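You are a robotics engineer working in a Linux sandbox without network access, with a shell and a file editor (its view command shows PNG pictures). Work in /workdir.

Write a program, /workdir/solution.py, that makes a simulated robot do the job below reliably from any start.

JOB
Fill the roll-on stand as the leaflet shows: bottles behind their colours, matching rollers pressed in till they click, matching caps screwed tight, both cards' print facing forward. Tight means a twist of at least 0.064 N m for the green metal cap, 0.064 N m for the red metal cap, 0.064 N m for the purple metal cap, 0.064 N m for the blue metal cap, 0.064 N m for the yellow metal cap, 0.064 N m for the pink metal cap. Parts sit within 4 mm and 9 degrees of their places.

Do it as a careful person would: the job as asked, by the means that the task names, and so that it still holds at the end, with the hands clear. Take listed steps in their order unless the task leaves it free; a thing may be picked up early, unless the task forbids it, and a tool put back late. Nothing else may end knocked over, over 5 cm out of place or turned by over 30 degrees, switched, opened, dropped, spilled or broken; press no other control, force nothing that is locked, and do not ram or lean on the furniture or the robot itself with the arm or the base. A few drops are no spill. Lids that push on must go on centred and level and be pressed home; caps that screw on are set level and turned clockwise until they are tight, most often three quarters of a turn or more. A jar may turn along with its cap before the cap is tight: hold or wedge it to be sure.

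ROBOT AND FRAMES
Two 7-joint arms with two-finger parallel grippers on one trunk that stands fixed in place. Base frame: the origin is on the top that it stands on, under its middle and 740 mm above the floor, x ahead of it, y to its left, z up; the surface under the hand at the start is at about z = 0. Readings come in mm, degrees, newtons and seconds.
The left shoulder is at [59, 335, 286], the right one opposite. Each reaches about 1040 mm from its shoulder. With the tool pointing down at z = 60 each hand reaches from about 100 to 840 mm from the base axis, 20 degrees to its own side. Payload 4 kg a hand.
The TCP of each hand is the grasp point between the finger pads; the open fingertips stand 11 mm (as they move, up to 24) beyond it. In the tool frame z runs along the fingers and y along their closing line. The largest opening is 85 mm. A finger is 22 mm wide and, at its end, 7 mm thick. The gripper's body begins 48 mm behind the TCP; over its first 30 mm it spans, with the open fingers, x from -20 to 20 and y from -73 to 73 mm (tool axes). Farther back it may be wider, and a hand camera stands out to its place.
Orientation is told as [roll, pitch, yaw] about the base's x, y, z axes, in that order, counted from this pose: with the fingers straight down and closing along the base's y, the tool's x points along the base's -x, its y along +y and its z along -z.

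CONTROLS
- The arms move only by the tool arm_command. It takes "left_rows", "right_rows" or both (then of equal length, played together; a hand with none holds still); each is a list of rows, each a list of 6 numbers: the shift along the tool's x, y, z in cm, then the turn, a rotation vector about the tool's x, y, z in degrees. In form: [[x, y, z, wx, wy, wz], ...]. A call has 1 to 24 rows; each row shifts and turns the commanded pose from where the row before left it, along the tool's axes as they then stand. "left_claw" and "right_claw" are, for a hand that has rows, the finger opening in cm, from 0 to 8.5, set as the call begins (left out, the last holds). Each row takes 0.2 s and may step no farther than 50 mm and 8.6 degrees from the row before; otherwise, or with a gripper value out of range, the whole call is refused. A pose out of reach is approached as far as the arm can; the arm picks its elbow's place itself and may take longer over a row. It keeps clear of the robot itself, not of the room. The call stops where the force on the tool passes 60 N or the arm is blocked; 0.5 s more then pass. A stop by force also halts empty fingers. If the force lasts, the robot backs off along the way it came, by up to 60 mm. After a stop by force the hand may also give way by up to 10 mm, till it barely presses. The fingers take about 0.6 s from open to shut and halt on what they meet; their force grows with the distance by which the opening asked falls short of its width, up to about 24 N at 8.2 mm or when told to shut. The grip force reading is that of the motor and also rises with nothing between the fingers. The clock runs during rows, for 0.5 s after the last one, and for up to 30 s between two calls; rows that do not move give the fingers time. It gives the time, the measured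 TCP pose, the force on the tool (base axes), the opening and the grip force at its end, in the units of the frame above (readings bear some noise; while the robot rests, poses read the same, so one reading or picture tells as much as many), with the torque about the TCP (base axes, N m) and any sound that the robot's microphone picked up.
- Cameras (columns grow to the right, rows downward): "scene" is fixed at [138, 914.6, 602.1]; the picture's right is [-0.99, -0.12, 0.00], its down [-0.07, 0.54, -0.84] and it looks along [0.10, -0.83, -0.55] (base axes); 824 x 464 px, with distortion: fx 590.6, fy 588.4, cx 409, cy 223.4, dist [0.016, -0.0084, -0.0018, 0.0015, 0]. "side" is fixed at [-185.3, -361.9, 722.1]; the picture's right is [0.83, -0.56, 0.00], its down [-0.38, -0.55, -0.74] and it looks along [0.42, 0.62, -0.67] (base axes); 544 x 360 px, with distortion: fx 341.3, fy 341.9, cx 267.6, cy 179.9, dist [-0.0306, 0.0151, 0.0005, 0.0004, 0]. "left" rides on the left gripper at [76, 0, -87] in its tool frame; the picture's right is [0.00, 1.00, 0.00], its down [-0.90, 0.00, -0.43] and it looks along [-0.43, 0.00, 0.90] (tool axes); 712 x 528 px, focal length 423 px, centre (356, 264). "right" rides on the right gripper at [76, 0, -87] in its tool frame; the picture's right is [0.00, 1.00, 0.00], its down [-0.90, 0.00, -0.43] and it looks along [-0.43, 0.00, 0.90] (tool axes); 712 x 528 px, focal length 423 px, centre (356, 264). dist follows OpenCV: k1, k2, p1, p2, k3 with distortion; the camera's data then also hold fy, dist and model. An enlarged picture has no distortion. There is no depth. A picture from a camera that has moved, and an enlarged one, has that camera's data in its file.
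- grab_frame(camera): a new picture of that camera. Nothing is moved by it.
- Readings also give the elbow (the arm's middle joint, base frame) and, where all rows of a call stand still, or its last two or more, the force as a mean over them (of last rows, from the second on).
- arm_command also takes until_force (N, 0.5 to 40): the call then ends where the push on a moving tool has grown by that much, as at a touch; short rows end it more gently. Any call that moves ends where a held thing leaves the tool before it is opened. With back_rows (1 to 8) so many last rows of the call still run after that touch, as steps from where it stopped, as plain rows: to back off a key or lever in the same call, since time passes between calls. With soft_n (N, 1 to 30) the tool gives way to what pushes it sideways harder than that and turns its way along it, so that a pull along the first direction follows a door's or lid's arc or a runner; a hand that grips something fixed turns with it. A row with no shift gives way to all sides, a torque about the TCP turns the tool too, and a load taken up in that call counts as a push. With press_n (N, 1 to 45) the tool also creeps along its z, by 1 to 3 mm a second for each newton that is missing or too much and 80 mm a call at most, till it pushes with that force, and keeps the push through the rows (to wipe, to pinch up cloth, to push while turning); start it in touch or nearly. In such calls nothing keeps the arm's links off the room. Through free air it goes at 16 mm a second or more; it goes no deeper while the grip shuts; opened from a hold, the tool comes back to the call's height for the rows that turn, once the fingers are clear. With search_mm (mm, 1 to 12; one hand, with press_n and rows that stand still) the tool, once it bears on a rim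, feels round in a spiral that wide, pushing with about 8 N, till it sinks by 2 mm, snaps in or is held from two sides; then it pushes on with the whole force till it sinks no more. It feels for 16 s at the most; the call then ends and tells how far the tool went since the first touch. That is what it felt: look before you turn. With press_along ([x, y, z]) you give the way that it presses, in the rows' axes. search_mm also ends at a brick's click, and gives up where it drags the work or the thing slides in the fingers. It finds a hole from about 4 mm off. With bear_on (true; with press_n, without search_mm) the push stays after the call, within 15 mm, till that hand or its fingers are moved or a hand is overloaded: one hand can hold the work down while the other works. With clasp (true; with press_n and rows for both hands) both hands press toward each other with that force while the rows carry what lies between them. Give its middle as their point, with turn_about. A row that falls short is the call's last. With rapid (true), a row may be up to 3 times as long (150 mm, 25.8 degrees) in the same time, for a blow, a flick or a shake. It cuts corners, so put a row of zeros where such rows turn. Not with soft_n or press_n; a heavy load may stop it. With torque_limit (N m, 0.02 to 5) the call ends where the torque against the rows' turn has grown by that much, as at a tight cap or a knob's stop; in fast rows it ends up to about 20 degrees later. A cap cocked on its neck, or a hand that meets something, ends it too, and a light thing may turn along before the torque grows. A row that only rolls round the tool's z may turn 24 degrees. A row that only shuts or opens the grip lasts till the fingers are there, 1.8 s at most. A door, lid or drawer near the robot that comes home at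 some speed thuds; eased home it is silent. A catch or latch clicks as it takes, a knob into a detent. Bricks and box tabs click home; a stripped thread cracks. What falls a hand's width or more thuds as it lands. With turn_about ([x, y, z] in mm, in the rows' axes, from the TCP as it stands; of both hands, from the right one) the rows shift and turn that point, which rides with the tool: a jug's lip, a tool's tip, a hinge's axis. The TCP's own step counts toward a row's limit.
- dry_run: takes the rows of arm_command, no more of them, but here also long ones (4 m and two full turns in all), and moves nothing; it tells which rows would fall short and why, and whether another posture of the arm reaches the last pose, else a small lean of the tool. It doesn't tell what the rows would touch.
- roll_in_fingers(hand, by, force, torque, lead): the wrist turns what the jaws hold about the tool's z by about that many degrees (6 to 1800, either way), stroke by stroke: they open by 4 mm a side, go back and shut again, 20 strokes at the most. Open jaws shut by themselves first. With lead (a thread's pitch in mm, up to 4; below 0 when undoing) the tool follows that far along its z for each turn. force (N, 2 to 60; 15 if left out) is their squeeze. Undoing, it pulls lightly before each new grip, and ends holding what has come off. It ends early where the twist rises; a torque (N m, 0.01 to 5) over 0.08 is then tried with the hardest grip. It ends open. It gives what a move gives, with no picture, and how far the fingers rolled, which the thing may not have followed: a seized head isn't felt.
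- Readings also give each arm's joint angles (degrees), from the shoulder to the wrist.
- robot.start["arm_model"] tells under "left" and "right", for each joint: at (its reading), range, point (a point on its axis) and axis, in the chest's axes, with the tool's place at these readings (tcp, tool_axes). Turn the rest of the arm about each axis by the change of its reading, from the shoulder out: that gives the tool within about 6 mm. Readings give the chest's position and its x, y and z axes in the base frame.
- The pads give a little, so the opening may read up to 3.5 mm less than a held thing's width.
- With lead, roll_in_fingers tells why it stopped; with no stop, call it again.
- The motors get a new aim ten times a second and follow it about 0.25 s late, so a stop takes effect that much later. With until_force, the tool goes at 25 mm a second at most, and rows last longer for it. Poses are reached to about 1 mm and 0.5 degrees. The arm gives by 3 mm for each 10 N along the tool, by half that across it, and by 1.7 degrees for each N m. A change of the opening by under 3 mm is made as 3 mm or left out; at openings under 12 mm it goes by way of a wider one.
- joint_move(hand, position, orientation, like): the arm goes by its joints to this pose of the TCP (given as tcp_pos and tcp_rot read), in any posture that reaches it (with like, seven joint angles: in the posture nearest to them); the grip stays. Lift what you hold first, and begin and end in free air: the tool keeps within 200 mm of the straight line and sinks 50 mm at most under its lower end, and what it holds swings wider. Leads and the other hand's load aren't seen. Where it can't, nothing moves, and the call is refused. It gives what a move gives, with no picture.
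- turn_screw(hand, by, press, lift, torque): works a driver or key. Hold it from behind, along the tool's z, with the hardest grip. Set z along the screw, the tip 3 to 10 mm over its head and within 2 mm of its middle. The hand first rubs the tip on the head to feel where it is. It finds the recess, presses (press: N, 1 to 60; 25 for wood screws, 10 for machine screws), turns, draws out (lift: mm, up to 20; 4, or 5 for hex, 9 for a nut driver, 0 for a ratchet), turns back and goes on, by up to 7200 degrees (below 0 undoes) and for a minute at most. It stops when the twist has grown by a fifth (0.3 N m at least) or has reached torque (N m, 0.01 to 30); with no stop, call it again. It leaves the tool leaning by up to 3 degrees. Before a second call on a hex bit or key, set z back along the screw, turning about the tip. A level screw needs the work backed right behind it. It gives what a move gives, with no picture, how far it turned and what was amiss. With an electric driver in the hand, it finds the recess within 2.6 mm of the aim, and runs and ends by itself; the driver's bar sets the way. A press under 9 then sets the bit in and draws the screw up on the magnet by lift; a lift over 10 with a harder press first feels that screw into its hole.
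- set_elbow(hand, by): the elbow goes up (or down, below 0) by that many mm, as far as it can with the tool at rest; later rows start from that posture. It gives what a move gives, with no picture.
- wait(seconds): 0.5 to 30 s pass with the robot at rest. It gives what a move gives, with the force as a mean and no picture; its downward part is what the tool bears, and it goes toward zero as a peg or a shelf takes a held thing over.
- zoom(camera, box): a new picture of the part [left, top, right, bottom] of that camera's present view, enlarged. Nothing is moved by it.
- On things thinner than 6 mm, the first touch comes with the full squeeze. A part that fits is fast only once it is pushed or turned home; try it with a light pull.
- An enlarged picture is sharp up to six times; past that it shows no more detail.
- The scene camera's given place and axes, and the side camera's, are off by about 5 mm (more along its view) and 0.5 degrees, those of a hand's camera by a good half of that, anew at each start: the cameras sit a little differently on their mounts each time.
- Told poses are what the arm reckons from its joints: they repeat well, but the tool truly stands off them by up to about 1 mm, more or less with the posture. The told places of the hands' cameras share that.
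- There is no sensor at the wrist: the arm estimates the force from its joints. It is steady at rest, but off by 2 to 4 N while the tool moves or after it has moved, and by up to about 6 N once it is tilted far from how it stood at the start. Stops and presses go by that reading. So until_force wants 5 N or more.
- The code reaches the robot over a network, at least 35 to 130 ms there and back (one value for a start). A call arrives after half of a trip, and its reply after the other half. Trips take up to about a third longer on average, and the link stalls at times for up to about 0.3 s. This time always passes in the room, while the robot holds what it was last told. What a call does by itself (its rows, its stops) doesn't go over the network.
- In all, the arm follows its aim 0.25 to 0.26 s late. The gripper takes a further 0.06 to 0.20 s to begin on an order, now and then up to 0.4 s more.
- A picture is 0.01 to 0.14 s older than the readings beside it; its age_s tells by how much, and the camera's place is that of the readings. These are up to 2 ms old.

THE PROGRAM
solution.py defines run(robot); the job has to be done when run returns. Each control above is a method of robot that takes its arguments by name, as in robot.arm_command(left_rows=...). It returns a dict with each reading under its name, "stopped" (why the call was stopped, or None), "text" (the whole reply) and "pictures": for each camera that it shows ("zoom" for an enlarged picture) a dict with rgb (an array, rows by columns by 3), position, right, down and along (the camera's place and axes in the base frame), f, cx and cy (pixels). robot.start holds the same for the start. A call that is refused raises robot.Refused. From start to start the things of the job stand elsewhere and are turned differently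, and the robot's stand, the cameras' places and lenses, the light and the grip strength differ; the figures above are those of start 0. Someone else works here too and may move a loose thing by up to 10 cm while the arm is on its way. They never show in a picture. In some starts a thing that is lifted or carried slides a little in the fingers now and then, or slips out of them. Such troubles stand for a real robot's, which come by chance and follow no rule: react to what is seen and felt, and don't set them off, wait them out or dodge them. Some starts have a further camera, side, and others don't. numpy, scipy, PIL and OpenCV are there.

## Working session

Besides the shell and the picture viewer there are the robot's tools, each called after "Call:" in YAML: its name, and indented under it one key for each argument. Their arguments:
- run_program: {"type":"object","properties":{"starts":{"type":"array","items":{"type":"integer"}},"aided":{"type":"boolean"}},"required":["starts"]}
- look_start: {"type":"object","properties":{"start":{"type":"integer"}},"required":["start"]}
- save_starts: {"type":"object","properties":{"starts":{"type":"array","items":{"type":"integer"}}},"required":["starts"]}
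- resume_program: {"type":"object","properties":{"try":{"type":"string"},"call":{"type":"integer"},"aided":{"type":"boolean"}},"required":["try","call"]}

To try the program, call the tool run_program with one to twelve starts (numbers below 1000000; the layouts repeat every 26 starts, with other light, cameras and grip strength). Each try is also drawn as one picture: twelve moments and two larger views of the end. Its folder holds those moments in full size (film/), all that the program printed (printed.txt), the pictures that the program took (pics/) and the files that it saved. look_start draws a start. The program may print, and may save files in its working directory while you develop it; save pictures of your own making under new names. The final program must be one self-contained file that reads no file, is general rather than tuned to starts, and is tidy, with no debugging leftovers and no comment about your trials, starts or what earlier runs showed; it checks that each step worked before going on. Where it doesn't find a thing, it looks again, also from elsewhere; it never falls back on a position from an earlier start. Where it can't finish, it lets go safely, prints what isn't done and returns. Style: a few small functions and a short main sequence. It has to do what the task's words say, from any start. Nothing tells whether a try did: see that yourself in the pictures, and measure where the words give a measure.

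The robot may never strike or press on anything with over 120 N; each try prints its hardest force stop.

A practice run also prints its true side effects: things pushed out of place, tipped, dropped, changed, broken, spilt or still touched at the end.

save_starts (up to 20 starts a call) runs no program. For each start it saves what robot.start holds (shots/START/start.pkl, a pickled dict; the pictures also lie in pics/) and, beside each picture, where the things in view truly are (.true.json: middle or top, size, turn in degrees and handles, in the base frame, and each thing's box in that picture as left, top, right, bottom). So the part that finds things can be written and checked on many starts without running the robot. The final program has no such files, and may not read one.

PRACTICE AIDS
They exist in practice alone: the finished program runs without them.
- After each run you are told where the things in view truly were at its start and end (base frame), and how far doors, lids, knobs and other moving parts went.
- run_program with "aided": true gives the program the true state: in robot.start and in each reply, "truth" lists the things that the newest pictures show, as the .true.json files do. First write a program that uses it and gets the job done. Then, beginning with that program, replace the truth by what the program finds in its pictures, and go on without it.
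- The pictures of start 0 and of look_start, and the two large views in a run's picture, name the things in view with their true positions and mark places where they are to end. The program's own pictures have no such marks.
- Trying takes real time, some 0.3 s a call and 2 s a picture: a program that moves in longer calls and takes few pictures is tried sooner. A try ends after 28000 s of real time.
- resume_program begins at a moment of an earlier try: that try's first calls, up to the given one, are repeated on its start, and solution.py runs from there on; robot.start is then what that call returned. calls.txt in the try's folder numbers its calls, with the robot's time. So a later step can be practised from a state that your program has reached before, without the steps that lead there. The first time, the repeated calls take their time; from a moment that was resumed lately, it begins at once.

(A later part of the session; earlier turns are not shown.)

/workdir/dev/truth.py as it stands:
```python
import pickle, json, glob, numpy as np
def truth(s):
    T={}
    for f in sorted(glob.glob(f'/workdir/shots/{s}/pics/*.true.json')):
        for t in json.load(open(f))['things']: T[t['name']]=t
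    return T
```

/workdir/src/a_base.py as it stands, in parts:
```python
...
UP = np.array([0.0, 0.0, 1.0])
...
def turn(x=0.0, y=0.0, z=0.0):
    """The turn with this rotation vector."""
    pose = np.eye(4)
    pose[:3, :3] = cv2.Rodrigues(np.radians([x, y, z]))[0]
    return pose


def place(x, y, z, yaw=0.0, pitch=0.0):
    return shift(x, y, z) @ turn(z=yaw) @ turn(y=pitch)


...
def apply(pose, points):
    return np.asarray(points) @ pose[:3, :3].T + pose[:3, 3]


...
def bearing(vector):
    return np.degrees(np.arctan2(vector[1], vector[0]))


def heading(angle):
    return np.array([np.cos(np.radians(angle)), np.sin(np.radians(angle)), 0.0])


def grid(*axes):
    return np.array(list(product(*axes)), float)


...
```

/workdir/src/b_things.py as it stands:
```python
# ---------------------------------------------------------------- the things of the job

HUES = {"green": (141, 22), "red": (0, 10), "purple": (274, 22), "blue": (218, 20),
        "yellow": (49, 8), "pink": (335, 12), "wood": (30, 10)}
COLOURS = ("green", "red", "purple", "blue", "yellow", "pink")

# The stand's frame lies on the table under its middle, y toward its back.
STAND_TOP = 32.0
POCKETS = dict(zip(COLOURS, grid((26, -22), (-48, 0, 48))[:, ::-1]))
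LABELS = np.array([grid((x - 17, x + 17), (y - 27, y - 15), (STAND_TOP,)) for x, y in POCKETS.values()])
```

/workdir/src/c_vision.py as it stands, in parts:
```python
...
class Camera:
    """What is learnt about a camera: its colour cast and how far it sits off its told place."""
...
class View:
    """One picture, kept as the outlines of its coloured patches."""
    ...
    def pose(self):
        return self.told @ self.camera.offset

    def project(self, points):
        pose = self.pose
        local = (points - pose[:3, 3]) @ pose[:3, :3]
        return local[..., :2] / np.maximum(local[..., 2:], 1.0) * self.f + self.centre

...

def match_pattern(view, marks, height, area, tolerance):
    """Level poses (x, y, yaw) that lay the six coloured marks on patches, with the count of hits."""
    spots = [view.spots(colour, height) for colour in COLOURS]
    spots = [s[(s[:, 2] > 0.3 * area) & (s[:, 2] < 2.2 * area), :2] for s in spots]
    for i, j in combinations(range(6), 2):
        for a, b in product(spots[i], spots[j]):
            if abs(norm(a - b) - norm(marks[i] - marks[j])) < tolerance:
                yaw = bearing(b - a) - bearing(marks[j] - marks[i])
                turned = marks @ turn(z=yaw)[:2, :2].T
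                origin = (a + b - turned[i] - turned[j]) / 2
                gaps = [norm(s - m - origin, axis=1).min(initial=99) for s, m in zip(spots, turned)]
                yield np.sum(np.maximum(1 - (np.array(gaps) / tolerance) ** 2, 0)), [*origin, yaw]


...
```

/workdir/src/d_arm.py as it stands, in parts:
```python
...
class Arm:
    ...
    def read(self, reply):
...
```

```bash
cd /workdir; ls runs/025_start1 runs/025_start1/pics shots/1/pics; cat runs/025_start1/log.txt; python3 -c "
import sys; sys.path.insert(0,'dev')
from truth import truth
for s in (0,1):
  for k,v in truth(s).items(): print(k,{a:b for a,b in v.items() if a not in('name','box')})
"
```

```text
runs/025_start1:
calls.txt
film
film.png
log.txt
pics
printed.txt
solution.py

runs/025_start1/pics:
000_left.json
000_left.png
000_right.json
000_right.png
000_scene.json
000_scene.png
000_side.json
000_side.png
006_right.json
006_right.png
007_zoom.json
007_zoom.png
010_right.json
010_right.png
011_zoom.json
011_zoom.png
016_right.json
016_right.png
017_zoom.json
017_zoom.png
020_right.json
020_right.png
022_zoom.json
022_zoom.png

shots/1/pics:
000_left.json
000_left.png
000_left.true.json
000_right.json
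000_right.png
000_right.true.json
000_scene.json
000_scene.png
000_scene.true.json
000_side.json
000_side.png
000_side.true.json
[1.9] arm_c r n4 p[372.8  44.  369.3] r[ 0. -0.  0.] F-1.4 w85.2 J[ 49.  24.  -2.  64.   1.  92. 130.]  
[3.1] arm_c l n3 p[421.8 622.5 369.4] r[ 0. -0.  0.] F0.1 w85.2 J[ -22.   22.   27.   70.  -10.   91. -133.]  
[3.1] dry_r r every row is in reach
[5.7] arm_c r n8 p[179.4 221.1 392.5] r[ 0.  0. 30.] F-0.2 w85.2 J[ 74.  39. -10.  35.   6. 106. 130.]  
[5.7] grab_ {'camera': 'right'}
[5.7] zoom {'camera': 'right', 'box': [250, 129, 456, 281]}
[5.7] dry_r r every row is in reach
[7.3] arm_c r n2 p[179.8 220.9 392.3] r[ 0.  0. 30.] F-0.2 w85.2 J[ 74.  39. -10.  35.   6. 106. 130.]  
[7.3] grab_ {'camera': 'right'}
[7.3] zoom {'camera': 'right', 'box': [251, 128, 456, 281]}
[7.3] dry_r r every row is in reach
[11.8] arm_c r n16 p[237.1 202.4 406.2] r[ -0.   0. -90.] F-0.8 w85.2 J[ 75.  39.  12.  33.  -8. 109.  22.]  
[13.6] arm_c r n6 p[255.5 196.3 410.3] r[  -0.    0. -130.] F-0.2 w85.2 J[ 74.  39.  17.  32. -12. 110. -15.]  
[13.6] grab_ {'camera': 'right'}
[13.6] zoom {'camera': 'right', 'box': [195, 22, 416, 185]}
[13.6] dry_r r every row is in reach
[16.7] arm_c r n9 p[236.7 142.7 393. ] r[  0.   0. 170.] F0.7 w85.2 J[ 85.  28.  30.  56. -14.  99. -70.]  
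[16.7] grab_ {'camera': 'right'}
[16.7] zoom {'camera': 'right', 'box': [155, 91, 343, 230]}
roll-on stand {'centre': [299.0, 186.0, 16.0], 'size': [160.0, 136.0, 32.0], 'yaw': -85.0, 'tilt': 0, 'foot_top_z': [0.0, 32.0]}
green roll-on bottle {'centre': [444.0, 232.0, 34.0], 'size': [20.0, 20.0, 67.0], 'yaw': -99.0, 'tilt': 0, 'foot_top_z': [0.0, 67.0]}
red roll-on bottle {'centre': [182.0, 394.0, 34.0], 'size': [20.0, 20.0, 67.0], 'yaw': -90.0, 'tilt': 0, 'foot_top_z': [0.0, 67.0]}
purple roll-on bottle {'centre': [240.0, 381.0, 34.0], 'size': [20.0, 20.0, 67.0], 'yaw': -67.0, 'tilt': 0, 'foot_top_z': [0.0, 67.0]}
blue roll-on bottle {'centre': [202.0, 451.0, 34.0], 'size': [20.0, 20.0, 67.0], 'yaw': -83.0, 'tilt': 0, 'foot_top_z': [0.0, 67.0]}
yellow roll-on bottle {'centre': [129.0, 276.0, 34.0], 'size': [20.0, 20.0, 67.0], 'yaw': -122.0, 'tilt': 0, 'foot_top_z': [0.0, 67.0]}
pink roll-on bottle {'centre': [271.0, 429.0, 34.0], 'size': [20.0, 20.0, 67.0], 'yaw': -86.0, 'tilt': 0, 'foot_top_z': [0.0, 67.0]}
header card {'centre': [414.0, 400.0, 80.0], 'size': [140.0, 2.0, 150.0], 'yaw': -95.0, 'tilt': 0, 'foot_top_z': [5.0, 155.0]}
price card {'centre': [380.0, 403.0, 32.0], 'size': [90.0, 2.0, 54.0], 'yaw': -95.0, 'tilt': 0, 'foot_top_z': [5.0, 59.0]}
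green roller insert {'centre': [329.0, 337.0, 6.0], 'size': [12.0, 12.0, 20.0], 'yaw': -130.0, 'tilt': 90, 'foot_top_z': [0.0, 12.0]}
red roller insert {'centre': [399.0, -119.0, 6.0], 'size': [12.0, 12.0, 20.0], 'yaw': -135.0, 'tilt': 90, 'foot_top_z': [0.0, 12.0]}
purple roller insert {'centre': [176.0, 186.0, 6.0], 'size': [12.0, 12.0, 20.0], 'yaw': 22.0, 'tilt': 90, 'foot_top_z': [0.0, 12.0]}
blue roller insert {'centre': [196.0, 259.0, 6.0], 'size': [12.0, 12.0, 20.0], 'yaw': 119.0, 'tilt': 90, 'foot_top_z': [0.0, 12.0]}
yellow roller insert {'centre': [170.0, -166.0, 6.0], 'size': [12.0, 12.0, 20.0], 'yaw': 79.0, 'tilt': 90, 'foot_top_z': [0.0, 12.0]}
pink roller insert {'centre': [106.0, 96.0, 6.0], 'size': [12.0, 12.0, 20.0], 'yaw': 86.0, 'tilt': 90, 'foot_top_z': [0.0, 12.0]}
green metal cap {'centre': [167.0, -15.0, 15.0], 'size': [19.0, 19.0, 30.0], 'yaw': -94.0, 'tilt': 0, 'foot_top_z': [0.0, 30.0]}
roll-on stand {'centre': [237.0, 235.0, 16.0], 'size': [160.0, 136.0, 32.0], 'yaw': -130.0, 'tilt': 0, 'foot_top_z': [0.0, 32.0]}
green roll-on bottle {'centre': [308.0, 358.0, 34.0], 'size': [20.0, 20.0, 67.0], 'yaw': -132.0, 'tilt': 0, 'foot_top_z': [0.0, 67.0]}
red roll-on bottle {'centre': [396.0, 294.0, 34.0], 'size': [20.0, 20.0, 67.0], 'yaw': -151.0, 'tilt': 0, 'foot_top_z': [0.0, 67.0]}
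purple roll-on bottle {'centre': [323.0, 404.0, 34.0], 'size': [20.0, 20.0, 67.0], 'yaw': -106.0, 'tilt': 0, 'foot_top_z': [0.0, 67.0]}
blue roll-on bottle {'centre': [366.0, 480.0, 34.0], 'size': [20.0, 20.0, 67.0], 'yaw': -97.0, 'tilt': 0, 'foot_top_z': [0.0, 67.0]}
yellow roll-on bottle {'centre': [193.0, 337.0, 34.0], 'size': [20.0, 20.0, 67.0], 'yaw': -117.0, 'tilt': 0, 'foot_top_z': [0.0, 67.0]}
pink roll-on bottle {'centre': [360.0, 381.0, 34.0], 'size': [20.0, 20.0, 67.0], 'yaw': -148.0, 'tilt': 0, 'foot_top_z': [0.0, 67.0]}
header card {'centre': [465.0, 220.0, 80.0], 'size': [140.0, 2.0, 150.0], 'yaw': -124.0, 'tilt': 0, 'foot_top_z': [5.0, 155.0]}
price card {'centre': [437.0, 239.0, 32.0], 'size': [90.0, 2.0, 54.0], 'yaw': -124.0, 'tilt': 0, 'foot_top_z': [5.0, 59.0]}
green roller insert {'centre': [11.0, 212.0, 6.0], 'size': [12.0, 12.0, 20.0], 'yaw': 83.0, 'tilt': 90, 'foot_top_z': [0.0, 12.0]}
red roller insert {'centre': [268.0, -50.0, 6.0], 'size': [12.0, 12.0, 20.0], 'yaw': 117.0, 'tilt': 90, 'foot_top_z': [0.0, 12.0]}
purple roller insert {'centre': [312.0, 94.0, 6.0], 'size': [12.0, 12.0, 20.0], 'yaw': -104.0, 'tilt': 90, 'foot_top_z': [0.0, 12.0]}
blue roller insert {'centre': [69.0, 232.0, 6.0], 'size': [12.0, 12.0, 20.0], 'yaw': 17.0, 'tilt': 90, 'foot_top_z': [0.0, 12.0]}
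yellow roller insert {'centre': [113.0, 263.0, 6.0], 'size': [12.0, 12.0, 20.0], 'yaw': -165.0, 'tilt': 90, 'foot_top_z': [0.0, 12.0]}
pink roller insert {'centre': [203.0, -73.0, 6.0], 'size': [12.0, 12.0, 20.0], 'yaw': -112.0, 'tilt': 90, 'foot_top_z': [0.0, 12.0]}
green metal cap {'centre': [22.0, 79.0, 9.0], 'size': [19.0, 19.0, 30.0], 'yaw': -72.0, 'tilt': 90, 'foot_top_z': [0.0, 19.0]}
```

View /workdir/shots/0/pics/000_scene.png

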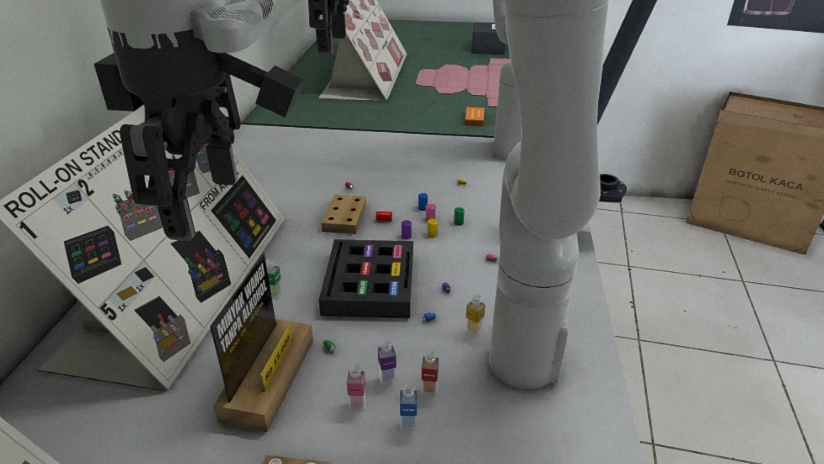

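```bash
cd /workdir; ls runs/025_start6/pics; python3 dev/mont.py dev/v.png 2 1.0 runs/025_start1/pics/006_right.png runs/025_start1/pics/016_right.png runs/025_start1/pics/020_right.png runs/025_start6/pics/0*_right.png 2>&1 | tail -1; cat dev/mont.py
```

```text
000_left.json
000_left.png
000_right.json
000_right.png
000_scene.json
000_scene.png
000_side.json
000_side.png
007_right.json
007_right.png
008_zoom.json
008_zoom.png
011_right.json
011_right.png
012_zoom.json
012_zoom.png
016_right.json
016_right.png
017_zoom.json
017_zoom.png
020_right.json
020_right.png
021_zoom.json
021_zoom.png
import sys,cv2,numpy as np,glob
# usage: mont.py out cols scale files...
out,cols,sc=sys.argv[1],int(sys.argv[2]),float(sys.argv[3])
fs=sys.argv[4:]
ims=[]
for f in fs:
    im=cv2.imread(f); im=cv2.resize(im,None,fx=sc,fy=sc,interpolation=cv2.INTER_AREA)
    cv2.putText(im,f.split('/')[-1][:-4],(3,14),0,.45,(0,255,255),1); ims.append(im)
H=max(i.shape[0] for i in ims);W=max(i.shape[1] for i in ims)
ims=[cv2.copyMakeBorder(i,0,H-i.shape[0],0,W-i.shape[1],0) for i in ims]
while len(ims)%cols: ims.append(ims[0]*0)
cv2.imwrite(out,np.vstack([np.hstack(ims[i:i+cols]) for i in range(0,len(ims),cols)]))
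```

View /workdir/dev/v.png

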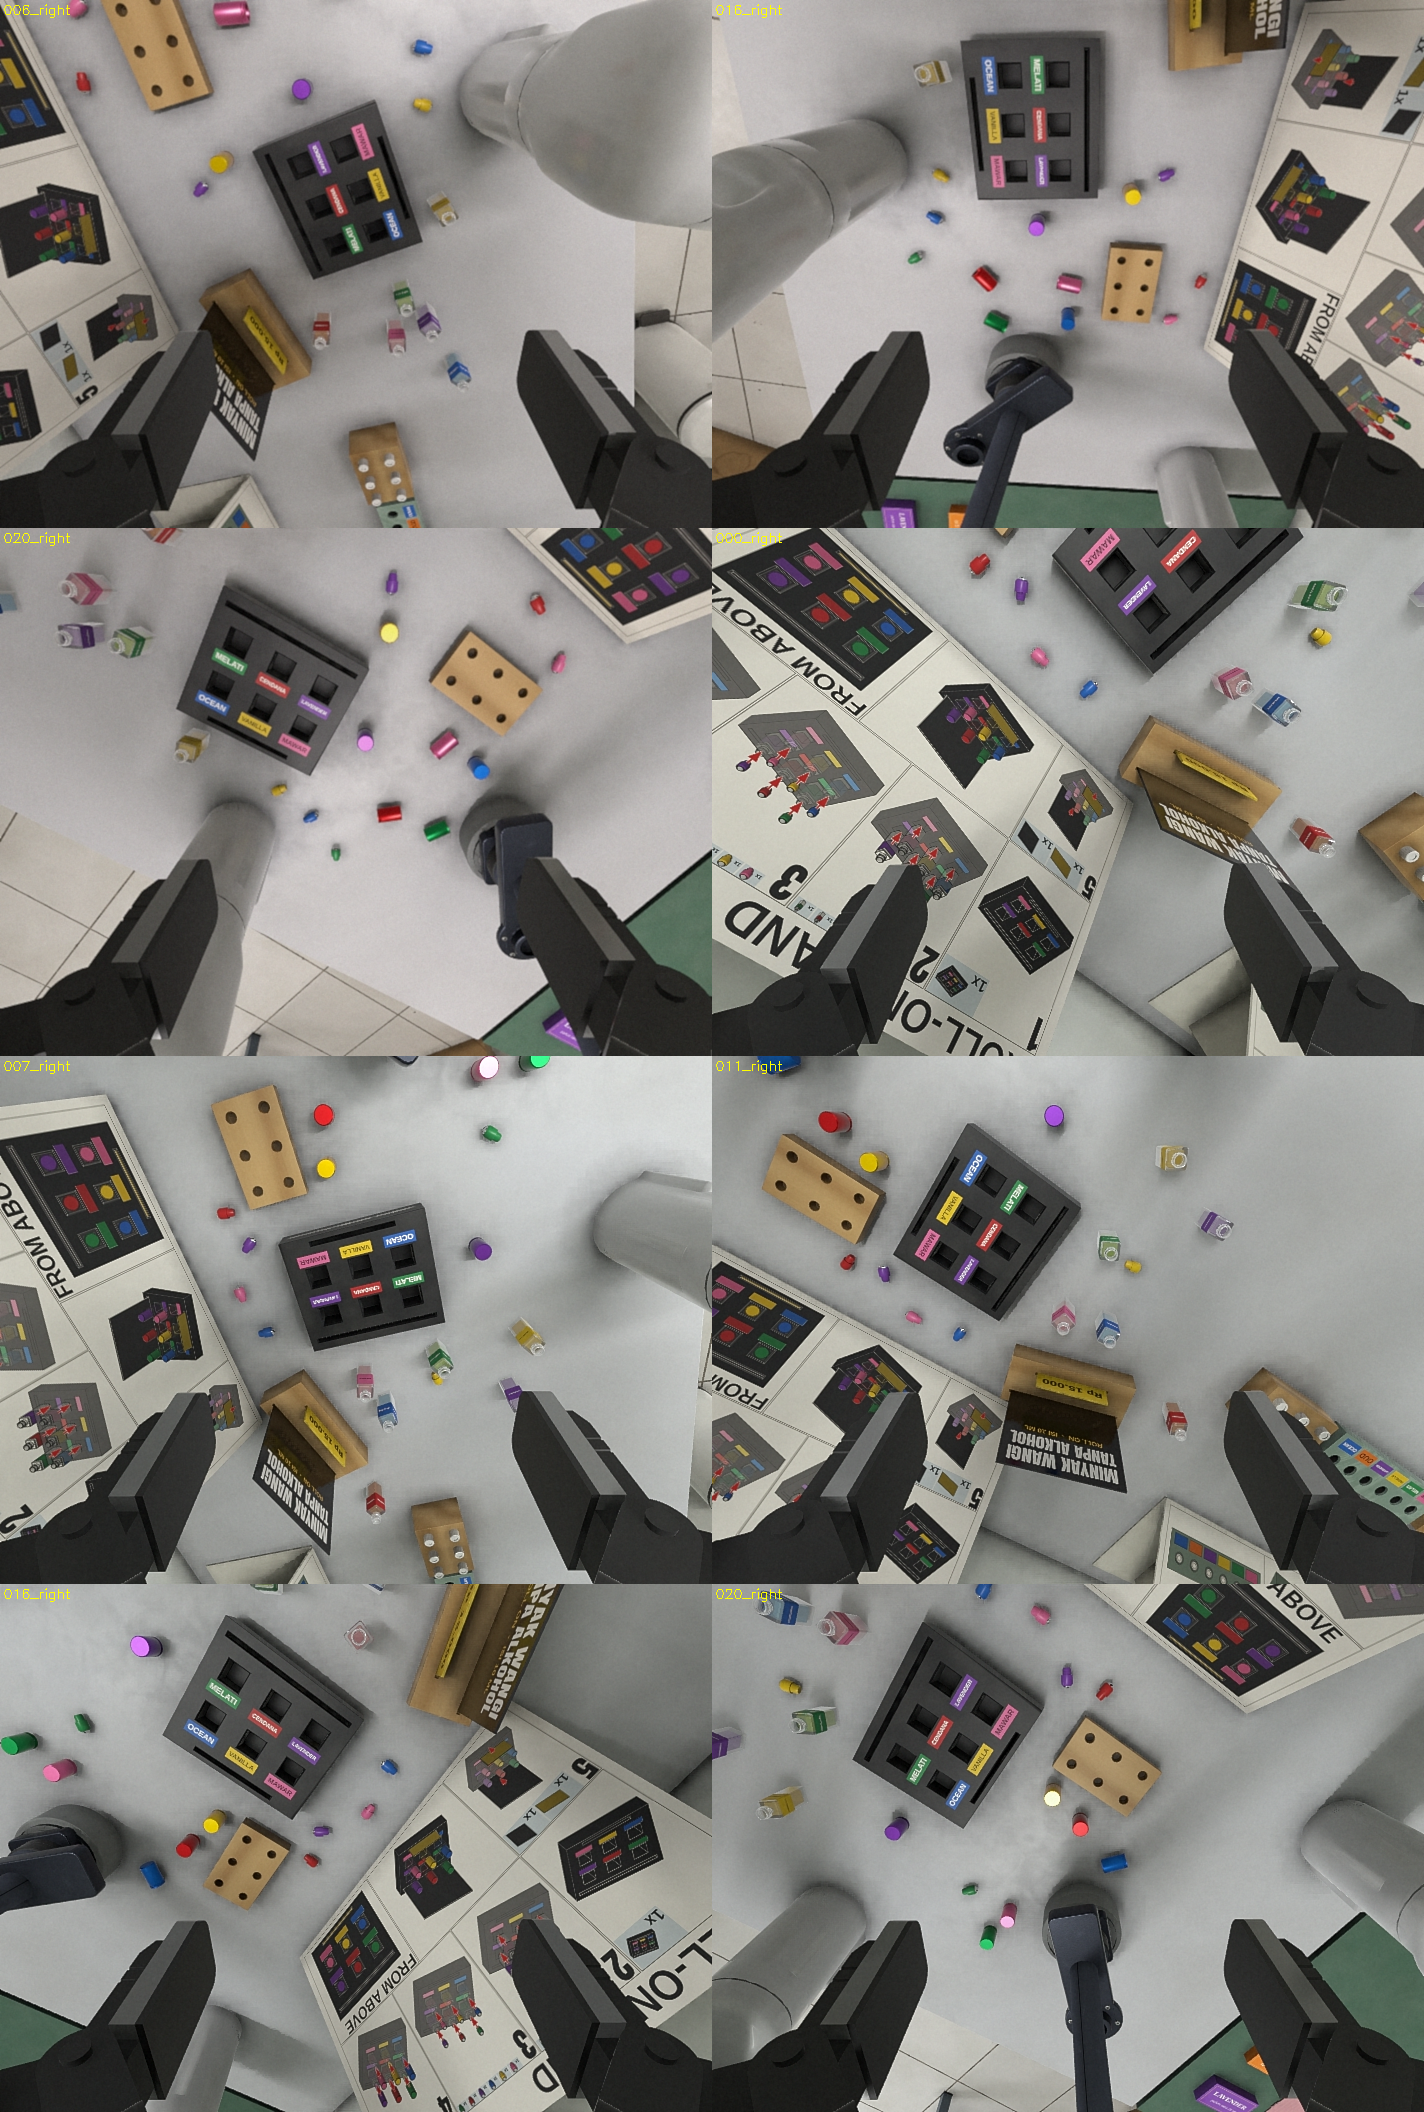

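```bash
cd /workdir; cat runs/025_start6/pics/007_right.json; echo; cat > dev/lib.py <<'E'
import json,glob,sys,os
sys.path.insert(0,'/workdir/dev')
for _f in sorted(glob.glob('/workdir/src/[a-y]_*.py')): exec(compile(open(_f).read(),_f,'exec'))
from truth import truth
np.set_printoptions(precision=1, suppress=True, linewidth=200)
def pic(f):
    j=json.load(open(f[:-4]+'.json')); p=dict(j)
    for k in('position','right','down','along'): p[k]=np.array(j[k],float)
    p['rgb']=cv2.imread(f)[:,:,::-1].copy(); return p
def view(f,cam=None):
    p=pic(f); v=View(cam or Camera('x',p),p); v.rgb=p['rgb']; v.name=f; return v
def tri(obs):
    A=np.zeros((3,3));b=np.zeros(3)
    for v,px in obs:
        d=v.pose[:3,:3]@np.r_[(np.array(px)-v.centre)/v.f,1]; d/=norm(d); M=np.eye(3)-np.outer(d,d); A+=M;b+=M@v.pose[:3,3]
    X=np.linalg.solve(A,b); return X,[norm(v.project(X)-px).round(1) for v,px in obs]
E
cat > dev/m1.py <<'E'
from lib import *
R='/workdir/runs/025_start6/pics/'
V={k:view(R+k+'_right.png') for k in('000','007','011','016','020')}
print('BR',tri([(V['007'],(106,40)),(V['016'],(302,373)),(V['020'],(535,127))]))
print('BL',tri([(V['007'],(262,362)),(V['016'],(510,138)),(V['000'],(421,272))]))
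for c,obs in dict(purple=[('007',(52,104)),('000',(66,47)),('020',(556,67))],pink=[('007',(91,98)),('000',(102,28)),('020',(531,85))],green=[('007',(93,184)),('000',(148,120)),('020',(492,10))],blue=[('007',(127,170)),('000',(179,98)),('020',(470,28))]).items():
    print(c,tri([(V[k],p) for k,p in obs]))
print(truth(6)['roll-on stand'])
E
cd dev; python3 m1.py
```

```text
{"position": [123.7, 8.8, 479.0], "right": [-0.4978, 0.8673, -0.0006], "down": [0.7816, 0.4489, 0.4331], "along": [0.3759, 0.2151, -0.9013], "f": 422.8, "cx": 356.0, "cy": 264.0, "age_s": 0.019}
BR (array([ 231.4, -218.4,    9.1]), [np.float64(5.2), np.float64(2.7), np.float64(2.5)])
BL (array([504.9,  73.2,  37.3]), [np.float64(9.4), np.float64(17.4), np.float64(6.2)])
purple (array([ 289.7, -211.9,   75.9]), [np.float64(2.2), np.float64(1.2), np.float64(1.0)])
pink (array([ 276.1, -197.3,   48.7]), [np.float64(4.1), np.float64(1.7), np.float64(4.6)])
green (array([ 342.2, -158.4,   80.1]), [np.float64(1.3), np.float64(1.0), np.float64(0.5)])
blue (array([ 331.4, -148.6,   38.1]), [np.float64(1.1), np.float64(3.2), np.float64(3.2)])
{'name': 'roll-on stand', 'centre': [265.0, 99.0, 16.0], 'size': [160.0, 136.0, 32.0], 'yaw': -46.0, 'tilt': 0, 'foot_top_z': [0.0, 32.0], 'box': [233, 168, 336, 253]}
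```

```bash
cd /workdir/dev; cat > m2.py <<'E'
from lib import *
R='/workdir/runs/025_start6/pics/'
V={k:view(R+k+'_right.png') for k in('000','007','011','016','020')}
S=cv2.SIFT_create(contrastThreshold=0.02)
K={k:S.detectAndCompute(cv2.cvtColor(v.rgb,cv2.COLOR_RGB2GRAY),None) for k,v in V.items()}
P=[]
for a,b in combinations(V,2):
    for m,n in cv2.BFMatcher().knnMatch(K[a][1],K[b][1],k=2):
        if m.distance<0.8*n.distance:
            X,r=tri([(V[a],np.array(K[a][0][m.queryIdx].pt)+.5),(V[b],np.array(K[b][0][m.trainIdx].pt)+.5)])
            if max(r)<3 and norm(V[a].pose[:3,3]-V[b].pose[:3,3])>120 and X[2]>20 and (X[:2]-(231,-218))@(0.73,-0.68)>-5 and X[2]<330: P.append(X)
P=np.array(P);print(len(P))
best=None;rng=np.random.default_rng(0)
for _ in range(3000):
    s=P[rng.choice(len(P),3,replace=False)];n=np.cross(s[1]-s[0],s[2]-s[0]);n/=norm(n)+1e-9
    i=abs((P-s[0])@n)<3
    if best is None or i.sum()>best.sum():best=i
Q=P[best];c=Q.mean(0);n=np.linalg.svd(Q-c)[2][2];n*=np.sign(n[2]);print(len(Q),c,n*100,np.degrees(np.arccos(n[2])),bearing(n))
ex=np.cross(UP,n);ex/=norm(ex);ey=np.cross(n,ex);o=c-ey*c[2]/ey[2]
print(o,ex*100,ey*100)
u,w=np.meshgrid(np.arange(-300,300,.75),np.arange(480,-20,-.75))
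X=o+u[...,None]*ex+w[...,None]*ey
ims=[]
for k in('000','007','016','020'):
    px=V[k].project(X).astype(np.float32)-.5
    im=cv2.remap(V[k].rgb[:,:,::-1].copy(),px[...,0],px[...,1],cv2.INTER_LINEAR)
    for t in range(-300,300,50): cv2.line(im,(int((t+300)/.75),650),(int((t+300)/.75),666),(0,0,255)); cv2.putText(im,str(t),(int((t+300)/.75),660),0,.4,(0,0,255))
    for t in range(0,480,50): cv2.line(im,(0,int((480-t)/.75)),(15,int((480-t)/.75)),(0,0,255)); cv2.putText(im,str(t),(0,int((480-t)/.75)),0,.4,(0,0,255))
    ims.append(im)
cv2.imwrite('v.png',np.vstack([np.hstack(ims[:2]),np.hstack(ims[2:])]))
E
python3 m2.py
```

```text
573
573 [ 417.2 -104.8  112.7] [-63.9  59.9  48.4] 61.07229289214962 136.8488963869128
[371.7 -62.2   0. ] [-68.4 -73.    0. ] [ 35.3 -33.1  87.5]
```

View /workdir/dev/v.png

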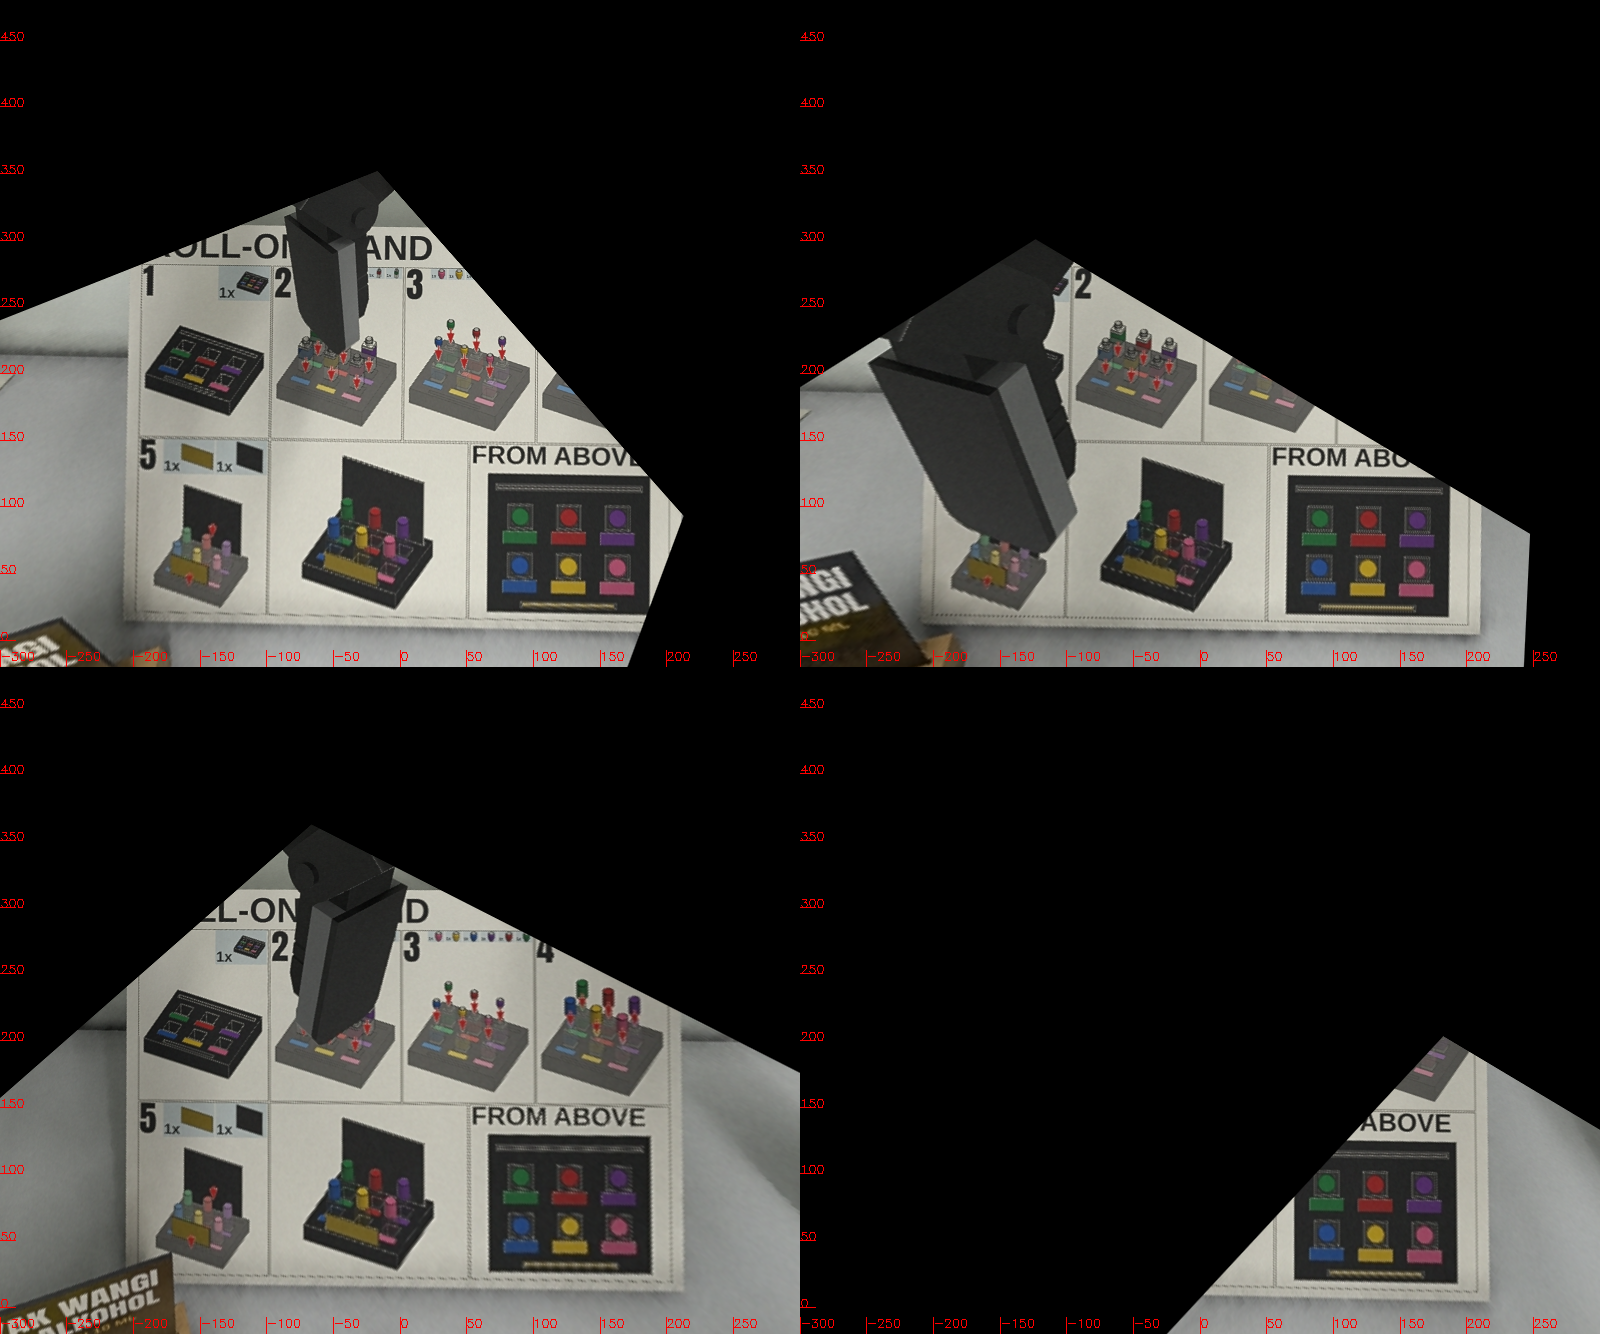

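```bash
cd /workdir/dev; cat > m3.py <<'E'
from lib import *
fs=['runs/025_start6/pics/016_right.png','runs/025_start6/pics/020_right.png','runs/025_start1/pics/016_right.png','runs/025_start1/pics/020_right.png']+[f'shots/{s}/pics/000_scene.png' for s in (1,4,6,9,10,13,17,21)]
ims=[]
for f in fs:
    v=view('/workdir/'+f); c=v.project(np.array([0,0,90.])); s=v.f/norm(v.pose[:3,3]-(0,0,90)); h=190*s
    k=200/h; M=np.array([[k,0,200-k*c[0]],[0,k,200-k*c[1]]]); im=cv2.warpAffine(v.rgb[:,:,::-1].copy(),M,(400,400),flags=cv2.INTER_CUBIC)
    im=(255*(im/255.)**0.7).astype(np.uint8)
    P=lambda X:tuple(((v.project(np.array(X,float))-.5)@M[:,:2].T+M[:,2]).astype(int))
    for z in (0,50,100,150): cv2.circle(im,P((0,0,z)),2,(0,0,255),-1)
    for a in range(0,360,20): cv2.circle(im,P(45*heading(a)),1,(0,255,0),-1)
    cv2.line(im,P((0,0,0)),P((100,0,0)),(0,0,255)); cv2.line(im,P((0,0,0)),P((0,100,0)),(0,255,0))
    cv2.putText(im,f[:16],(3,14),0,.45,(0,255,255),1); ims.append(im)
cv2.imwrite('v.png',np.vstack([np.hstack(ims[i:i+4]) for i in range(0,12,4)]))
E
python3 m3.py
```

```text
(no output)
```

View /workdir/dev/v.png

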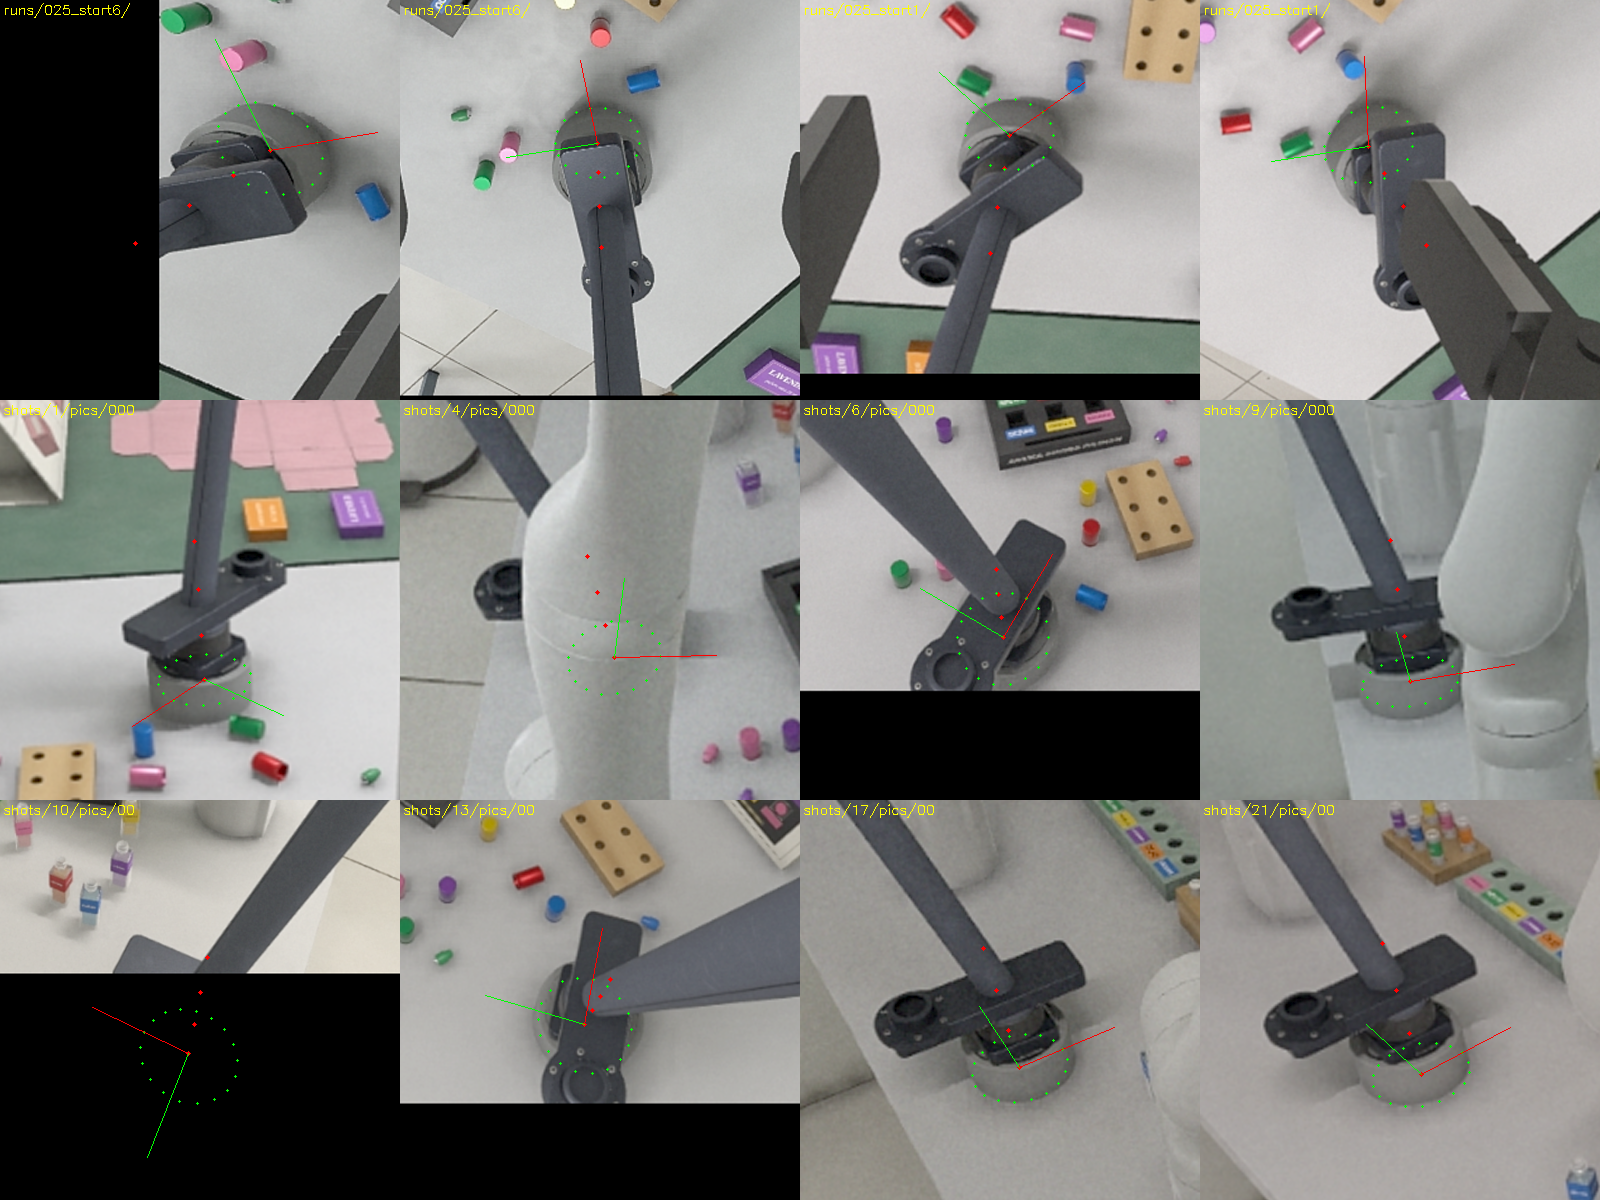

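```bash
cd /workdir/dev; cat > m4.py <<'E'
from lib import *
fs=['runs/025_start6/pics/016_right.png','runs/025_start6/pics/020_right.png','runs/025_start1/pics/016_right.png','runs/025_start1/pics/020_right.png']+[f'shots/{s}/pics/000_scene.png' for s in (1,4,6,9,10,13,17,21)]
VS=[];MS=[]
for f in fs:
    v=view('/workdir/'+f); c=v.project(np.array([0,0,90.])); s=v.f/norm(v.pose[:3,3]-(0,0,90)); h=190*s
    k=200/h; M=np.array([[k,0,200-k*c[0]],[0,k,200-k*c[1]]]); VS.append(v);MS.append(M)
def ob(i,x,y):
    M=MS[i]; return VS[i],(np.array([x-400*(i%4),y-400*(i//4)])-M[:,2])/M[0,0]+.5
print('front right top',tri([ob(1,620,148),ob(2,1082,178),ob(3,1444,130),ob(4,123,624),ob(0,308,218)]))
print('front left top',tri([ob(1,562,152),ob(2,1055,140),ob(3,1380,130),ob(4,155,642),ob(0,278,163)]))
print('ring',tri([ob(2,932,272),ob(4,251,559),ob(10,908,1005),ob(11,1298,1006),ob(7,1308,598)]))
# post: planes through image lines
L=[(1,(610,220),(615,395)),(2,(993,235),(945,370)),(4,(200,590),(219,402)),(7,(1388,580),(1305,402)),(10,(988,965),(872,802)),(11,(1398,965),(1283,802))]
def res(x):
    r=[]
    for i,a,b in L:
        p=VS[i].project(np.array([[x[0],x[1],100],[x[2],x[3],300]]));d=p[1]-p[0];n=np.array([-d[1],d[0]])/norm(d)
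        r+=[(ob(i,*q)[1]-p[0])@n for q in(a,b)]
    return r
s=least_squares(res,[0,0,-50,0]);print(s.x,s.fun)
E
python3 m4.py
```

```text
front right top (array([ 66.7, -31.1,  89.4]), [np.float64(11.6), np.float64(3.8), np.float64(6.3), np.float64(2.9), np.float64(5.5)])
front left top (array([75.9, 19.3, 94.8]), [np.float64(12.1), np.float64(6.2), np.float64(3.1), np.float64(3.5), np.float64(1.1)])
ring (array([-78. ,   3.1, 113.6]), [np.float64(9.1), np.float64(6.5), np.float64(3.0), np.float64(7.2), np.float64(4.0)])
[  2.3  -6.  -46.1   0.7] [-2.7 -0.6  1.7  0.7  4.   1.6 -2.7 -4.4  2.7  1.6  5.3  1.9]
```

```bash
cd /workdir; python3 - <<'E'
import re
s=open('src/b_things.py').read()
s+='''
# The leaflet's frame lies on the table under the middle of its lower edge, y toward the wall.
SHEET = turn(x=60)
PANEL = apply(SHEET, grid((80, 43.5), (88, 124.5, 161), (0,))[:, [1, 0, 2]])
'''
open('src/b_things.py','w').write(s)
s=open('src/c_vision.py').read()
i=s.index('def match_pattern')
s=s[:i]+'''def find_pattern(views, marks, areas, tolerance):
    """The x, y and yaw that lay six marks, one of each colour, on patches of one view, or None."""
    best, found = 3.3, None
    for view in views:
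        spots = [view.spots(colour, mark[2]) for colour, mark in zip(COLOURS, marks)]
        spots = [s[(s[:, 2] > areas[0]) & (s[:, 2] < areas[1]), :2] for s in spots]
        for i, j in combinations(range(6), 2):
            for a, b in product(spots[i], spots[j]):
                if abs(norm(a - b) - norm((marks[i] - marks[j])[:2])) < tolerance:
                    yaw = bearing(b - a) - bearing(marks[j] - marks[i])
                    turned = apply(turn(z=yaw), marks)[:, :2]
                    origin = (a + b - turned[i] - turned[j]) / 2
                    gaps = [norm(s - m - origin, axis=1).min(initial=99) for s, m in zip(spots, turned)]
                    hits = np.maximum(1 - (np.array(gaps) / tolerance) ** 2, 0).sum()
                    if hits > best:
                        best, found = hits, np.r_[origin, yaw]
    find_pattern.best = best
    return found


def stand_shape(x, view):
    return apply(place(x[0], x[1], 0, x[2]), LABELS)


def find_stand(views):
    return find_pattern(views, LABELS.mean(1), (120, 900), 6)


def find_leaflet(views):
    return find_pattern(views, PANEL, (70, 1500), 6)
'''
open('src/c_vision.py','w').write(s)
E
cd dev; cat > l1.py <<'E'
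from lib import *
import pickle
L={}
for s in list(range(26))+[26,47,52,100021]:
    st=pickle.load(open(f'../shots/{s}/start.pkl','rb'))
    out=[];b=0
    for n,p in st['pictures'].items():
        v=View(Camera(n,p),p); r=find_leaflet([v])
        if r is not None:
            out.append(f'{n} {r} {find_pattern.best:.1f}')
            if find_pattern.best>b: b=find_pattern.best;L[s]=r
    print(s,out)
for s in (1,6):
  for f in sorted(glob.glob(f'../runs/025_start{s}/pics/*right.png')):
    r=find_leaflet([view(f)]); print(f[-20:],r,round(find_pattern.best,1))
pickle.dump(L,open('leaf.pkl','wb'))
E
python3 l1.py
```

```text
0 ['scene [504.4 215.6 266. ] 4.0', 'right [503.  227.5 266. ] 6.0', 'side [507.8 227.5 265. ] 5.0']
1 ['scene [ 378.3   15.8 -137.2] 3.8', 'right [363.2  -5.3 223.7] 4.8', 'side [362.9   0.7 223.4] 6.0']
2 ['scene [ 348.4  -36.6 -132.2] 4.0', 'right [ 343.9  -18.5 -132.1] 3.5', 'side [ 350.   -31.6 -136.9] 4.1']
3 ['right [474.  109.5 270.1] 6.0']
4 ['scene [467.   -9.6 266.3] 6.0', 'right [456.7 -12.6 266.1] 6.0', 'side [462.9  -6.7 -93.8] 3.4']
5 ['scene [371.5 -41.4 221.9] 5.9', 'right [ 360.8  -50.9 -138.1] 3.9', 'side [ 363.9  -31.9 -137.9] 5.8']
6 ['scene [ 367.6  -69.9 -134. ] 4.0', 'right [370.5 -61.3 225.8] 5.1']
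7 ['scene [465.2  23.9 269.9] 6.0', 'right [451.4  30.2 271. ] 4.9', 'side [462.2  24.5 -92.2] 5.3']
8 ['scene [ 367.4  -16.2 -132.4] 4.0', 'right [368.7  -9.6 227.9] 6.0', 'side [377.  -22.3 226.8] 5.7']
9 ['scene [ 481.7 -502.9  -82.6] 5.0', 'right [ 484.6 -496.7  276. ] 5.9']
10 ['scene [ 523.9 -379.5  -89.2] 3.9', 'right [ 499.2 -382.4  -76.8] 4.3', 'side [ 516.8 -380.2  -90.1] 5.0']
11 ['scene [ 384.6   16.5 -133. ] 4.0', 'right [ 375.2   16.7 -133.4] 6.0']
12 ['scene [407.5 178.5 -86.5] 6.0', 'right [400.3 174.4 -77.1] 5.4', 'side [418.3 176.9 -87.1] 5.9']
13 ['scene [ 360.8  -22.4 -134.9] 4.0', 'right [ 371.   -27.8 -135.2] 5.9', 'side [ 361.8  -26.7 -134.4] 5.9']
14 ['scene [449.3 195.3 -84.5] 5.9', 'right [459.1 195.4 -83.4] 5.9', 'side [442.3 195.9 276.6] 5.9']
15 ['scene [400.1  -0.9 225.2] 5.0', 'right [ 400.4    7.7 -135.9] 5.1', 'side [ 399.3   13.3 -136.3] 6.0']
16 ['scene [421.9  16.8 224.7] 4.0', 'right [ 408.8   27.3 -135.4] 5.1', 'side [ 418.9   25.3 -136. ] 5.9']
17 ['scene [ 457.  -360.4  -89.1] 4.0', 'right [ 448.4 -363.4  270.8] 4.9']
18 ['right [534.6  46.3 269.1] 6.0', 'side [533.8  52.1 -92. ] 4.8']
19 ['scene [ 384.7  -62.8 -135.6] 4.0', 'right [378.7 -62.7 225.2] 5.1', 'side [ 391.4  -64.9 -135.5] 5.9']
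20 ['scene [ 399.1   -4.5 -135.6] 5.9', 'right [ 398.4    7.3 -135. ] 5.2', 'side [ 401.9    6.3 -135.8] 5.8']
21 ['right [ 413.8 -596.4  269.8] 5.7', 'side [ 426.9 -594.7  -89.7] 5.8']
22 ['scene [440.3 120.1 -90.7] 4.0', 'right [426.7 114.  -91.2] 5.0', 'side [429.5 120.5 268.9] 5.9']
23 ['scene [457.2  60.9 -89.8] 4.0', 'right [451.4  63.2 -85.4] 3.4', 'side [458.8  69.6 -89.5] 5.8']
24 ['scene [478.7 190.  268.3] 5.0', 'right [469.4 186.3 267.9] 5.9', 'side [482.5 186.5 -92.2] 6.0']
25 ['scene [453.9 132.4 288.6] 3.5', 'right [495.4 144.  272.5] 6.0', 'side [504.8 136.7 -87.7] 5.9']
26 ['scene [505.7 234.5 266.1] 6.0', 'right [478.3 222.7 -81.2] 5.1', 'side [511.3 229.9 266.1] 5.9']
47 ['scene [ 415.1 -600.2  -88.8] 4.9', 'right [ 414.6 -596.4  -89.1] 6.0', 'side [ 412.9 -604.5  -88.3] 5.6']
52 ['scene [483.  223.8 267.8] 3.9', 'right [497.3 225.1 265.7] 4.8', 'side [505.7 232.9 -92.2] 4.0']
100021 ['scene [514.5 145.3 -87.1] 4.0', 'right [489.4 141.7 272.4] 6.0', 'side [489.5 145.3 -87.4] 4.9']
1/pics/000_right.png [363.2  -5.3 223.7] 4.8
1/pics/006_right.png None 3.3
1/pics/010_right.png None 3.3
1/pics/016_right.png [ 361.4    5.2 -135.9] 3.8
1/pics/020_right.png [ 359.6    3.9 -136.1] 5.0
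6/pics/000_right.png [370.5 -61.3 225.8] 5.1
6/pics/007_right.png [369.2 -60.2 225.5] 6.0
6/pics/011_right.png [ 370.9  -60.2 -133.8] 4.0
6/pics/016_right.png [ 372.8  -73.  -134.1] 4.0
6/pics/020_right.png [366.3 -65.  226.2] 5.4
```

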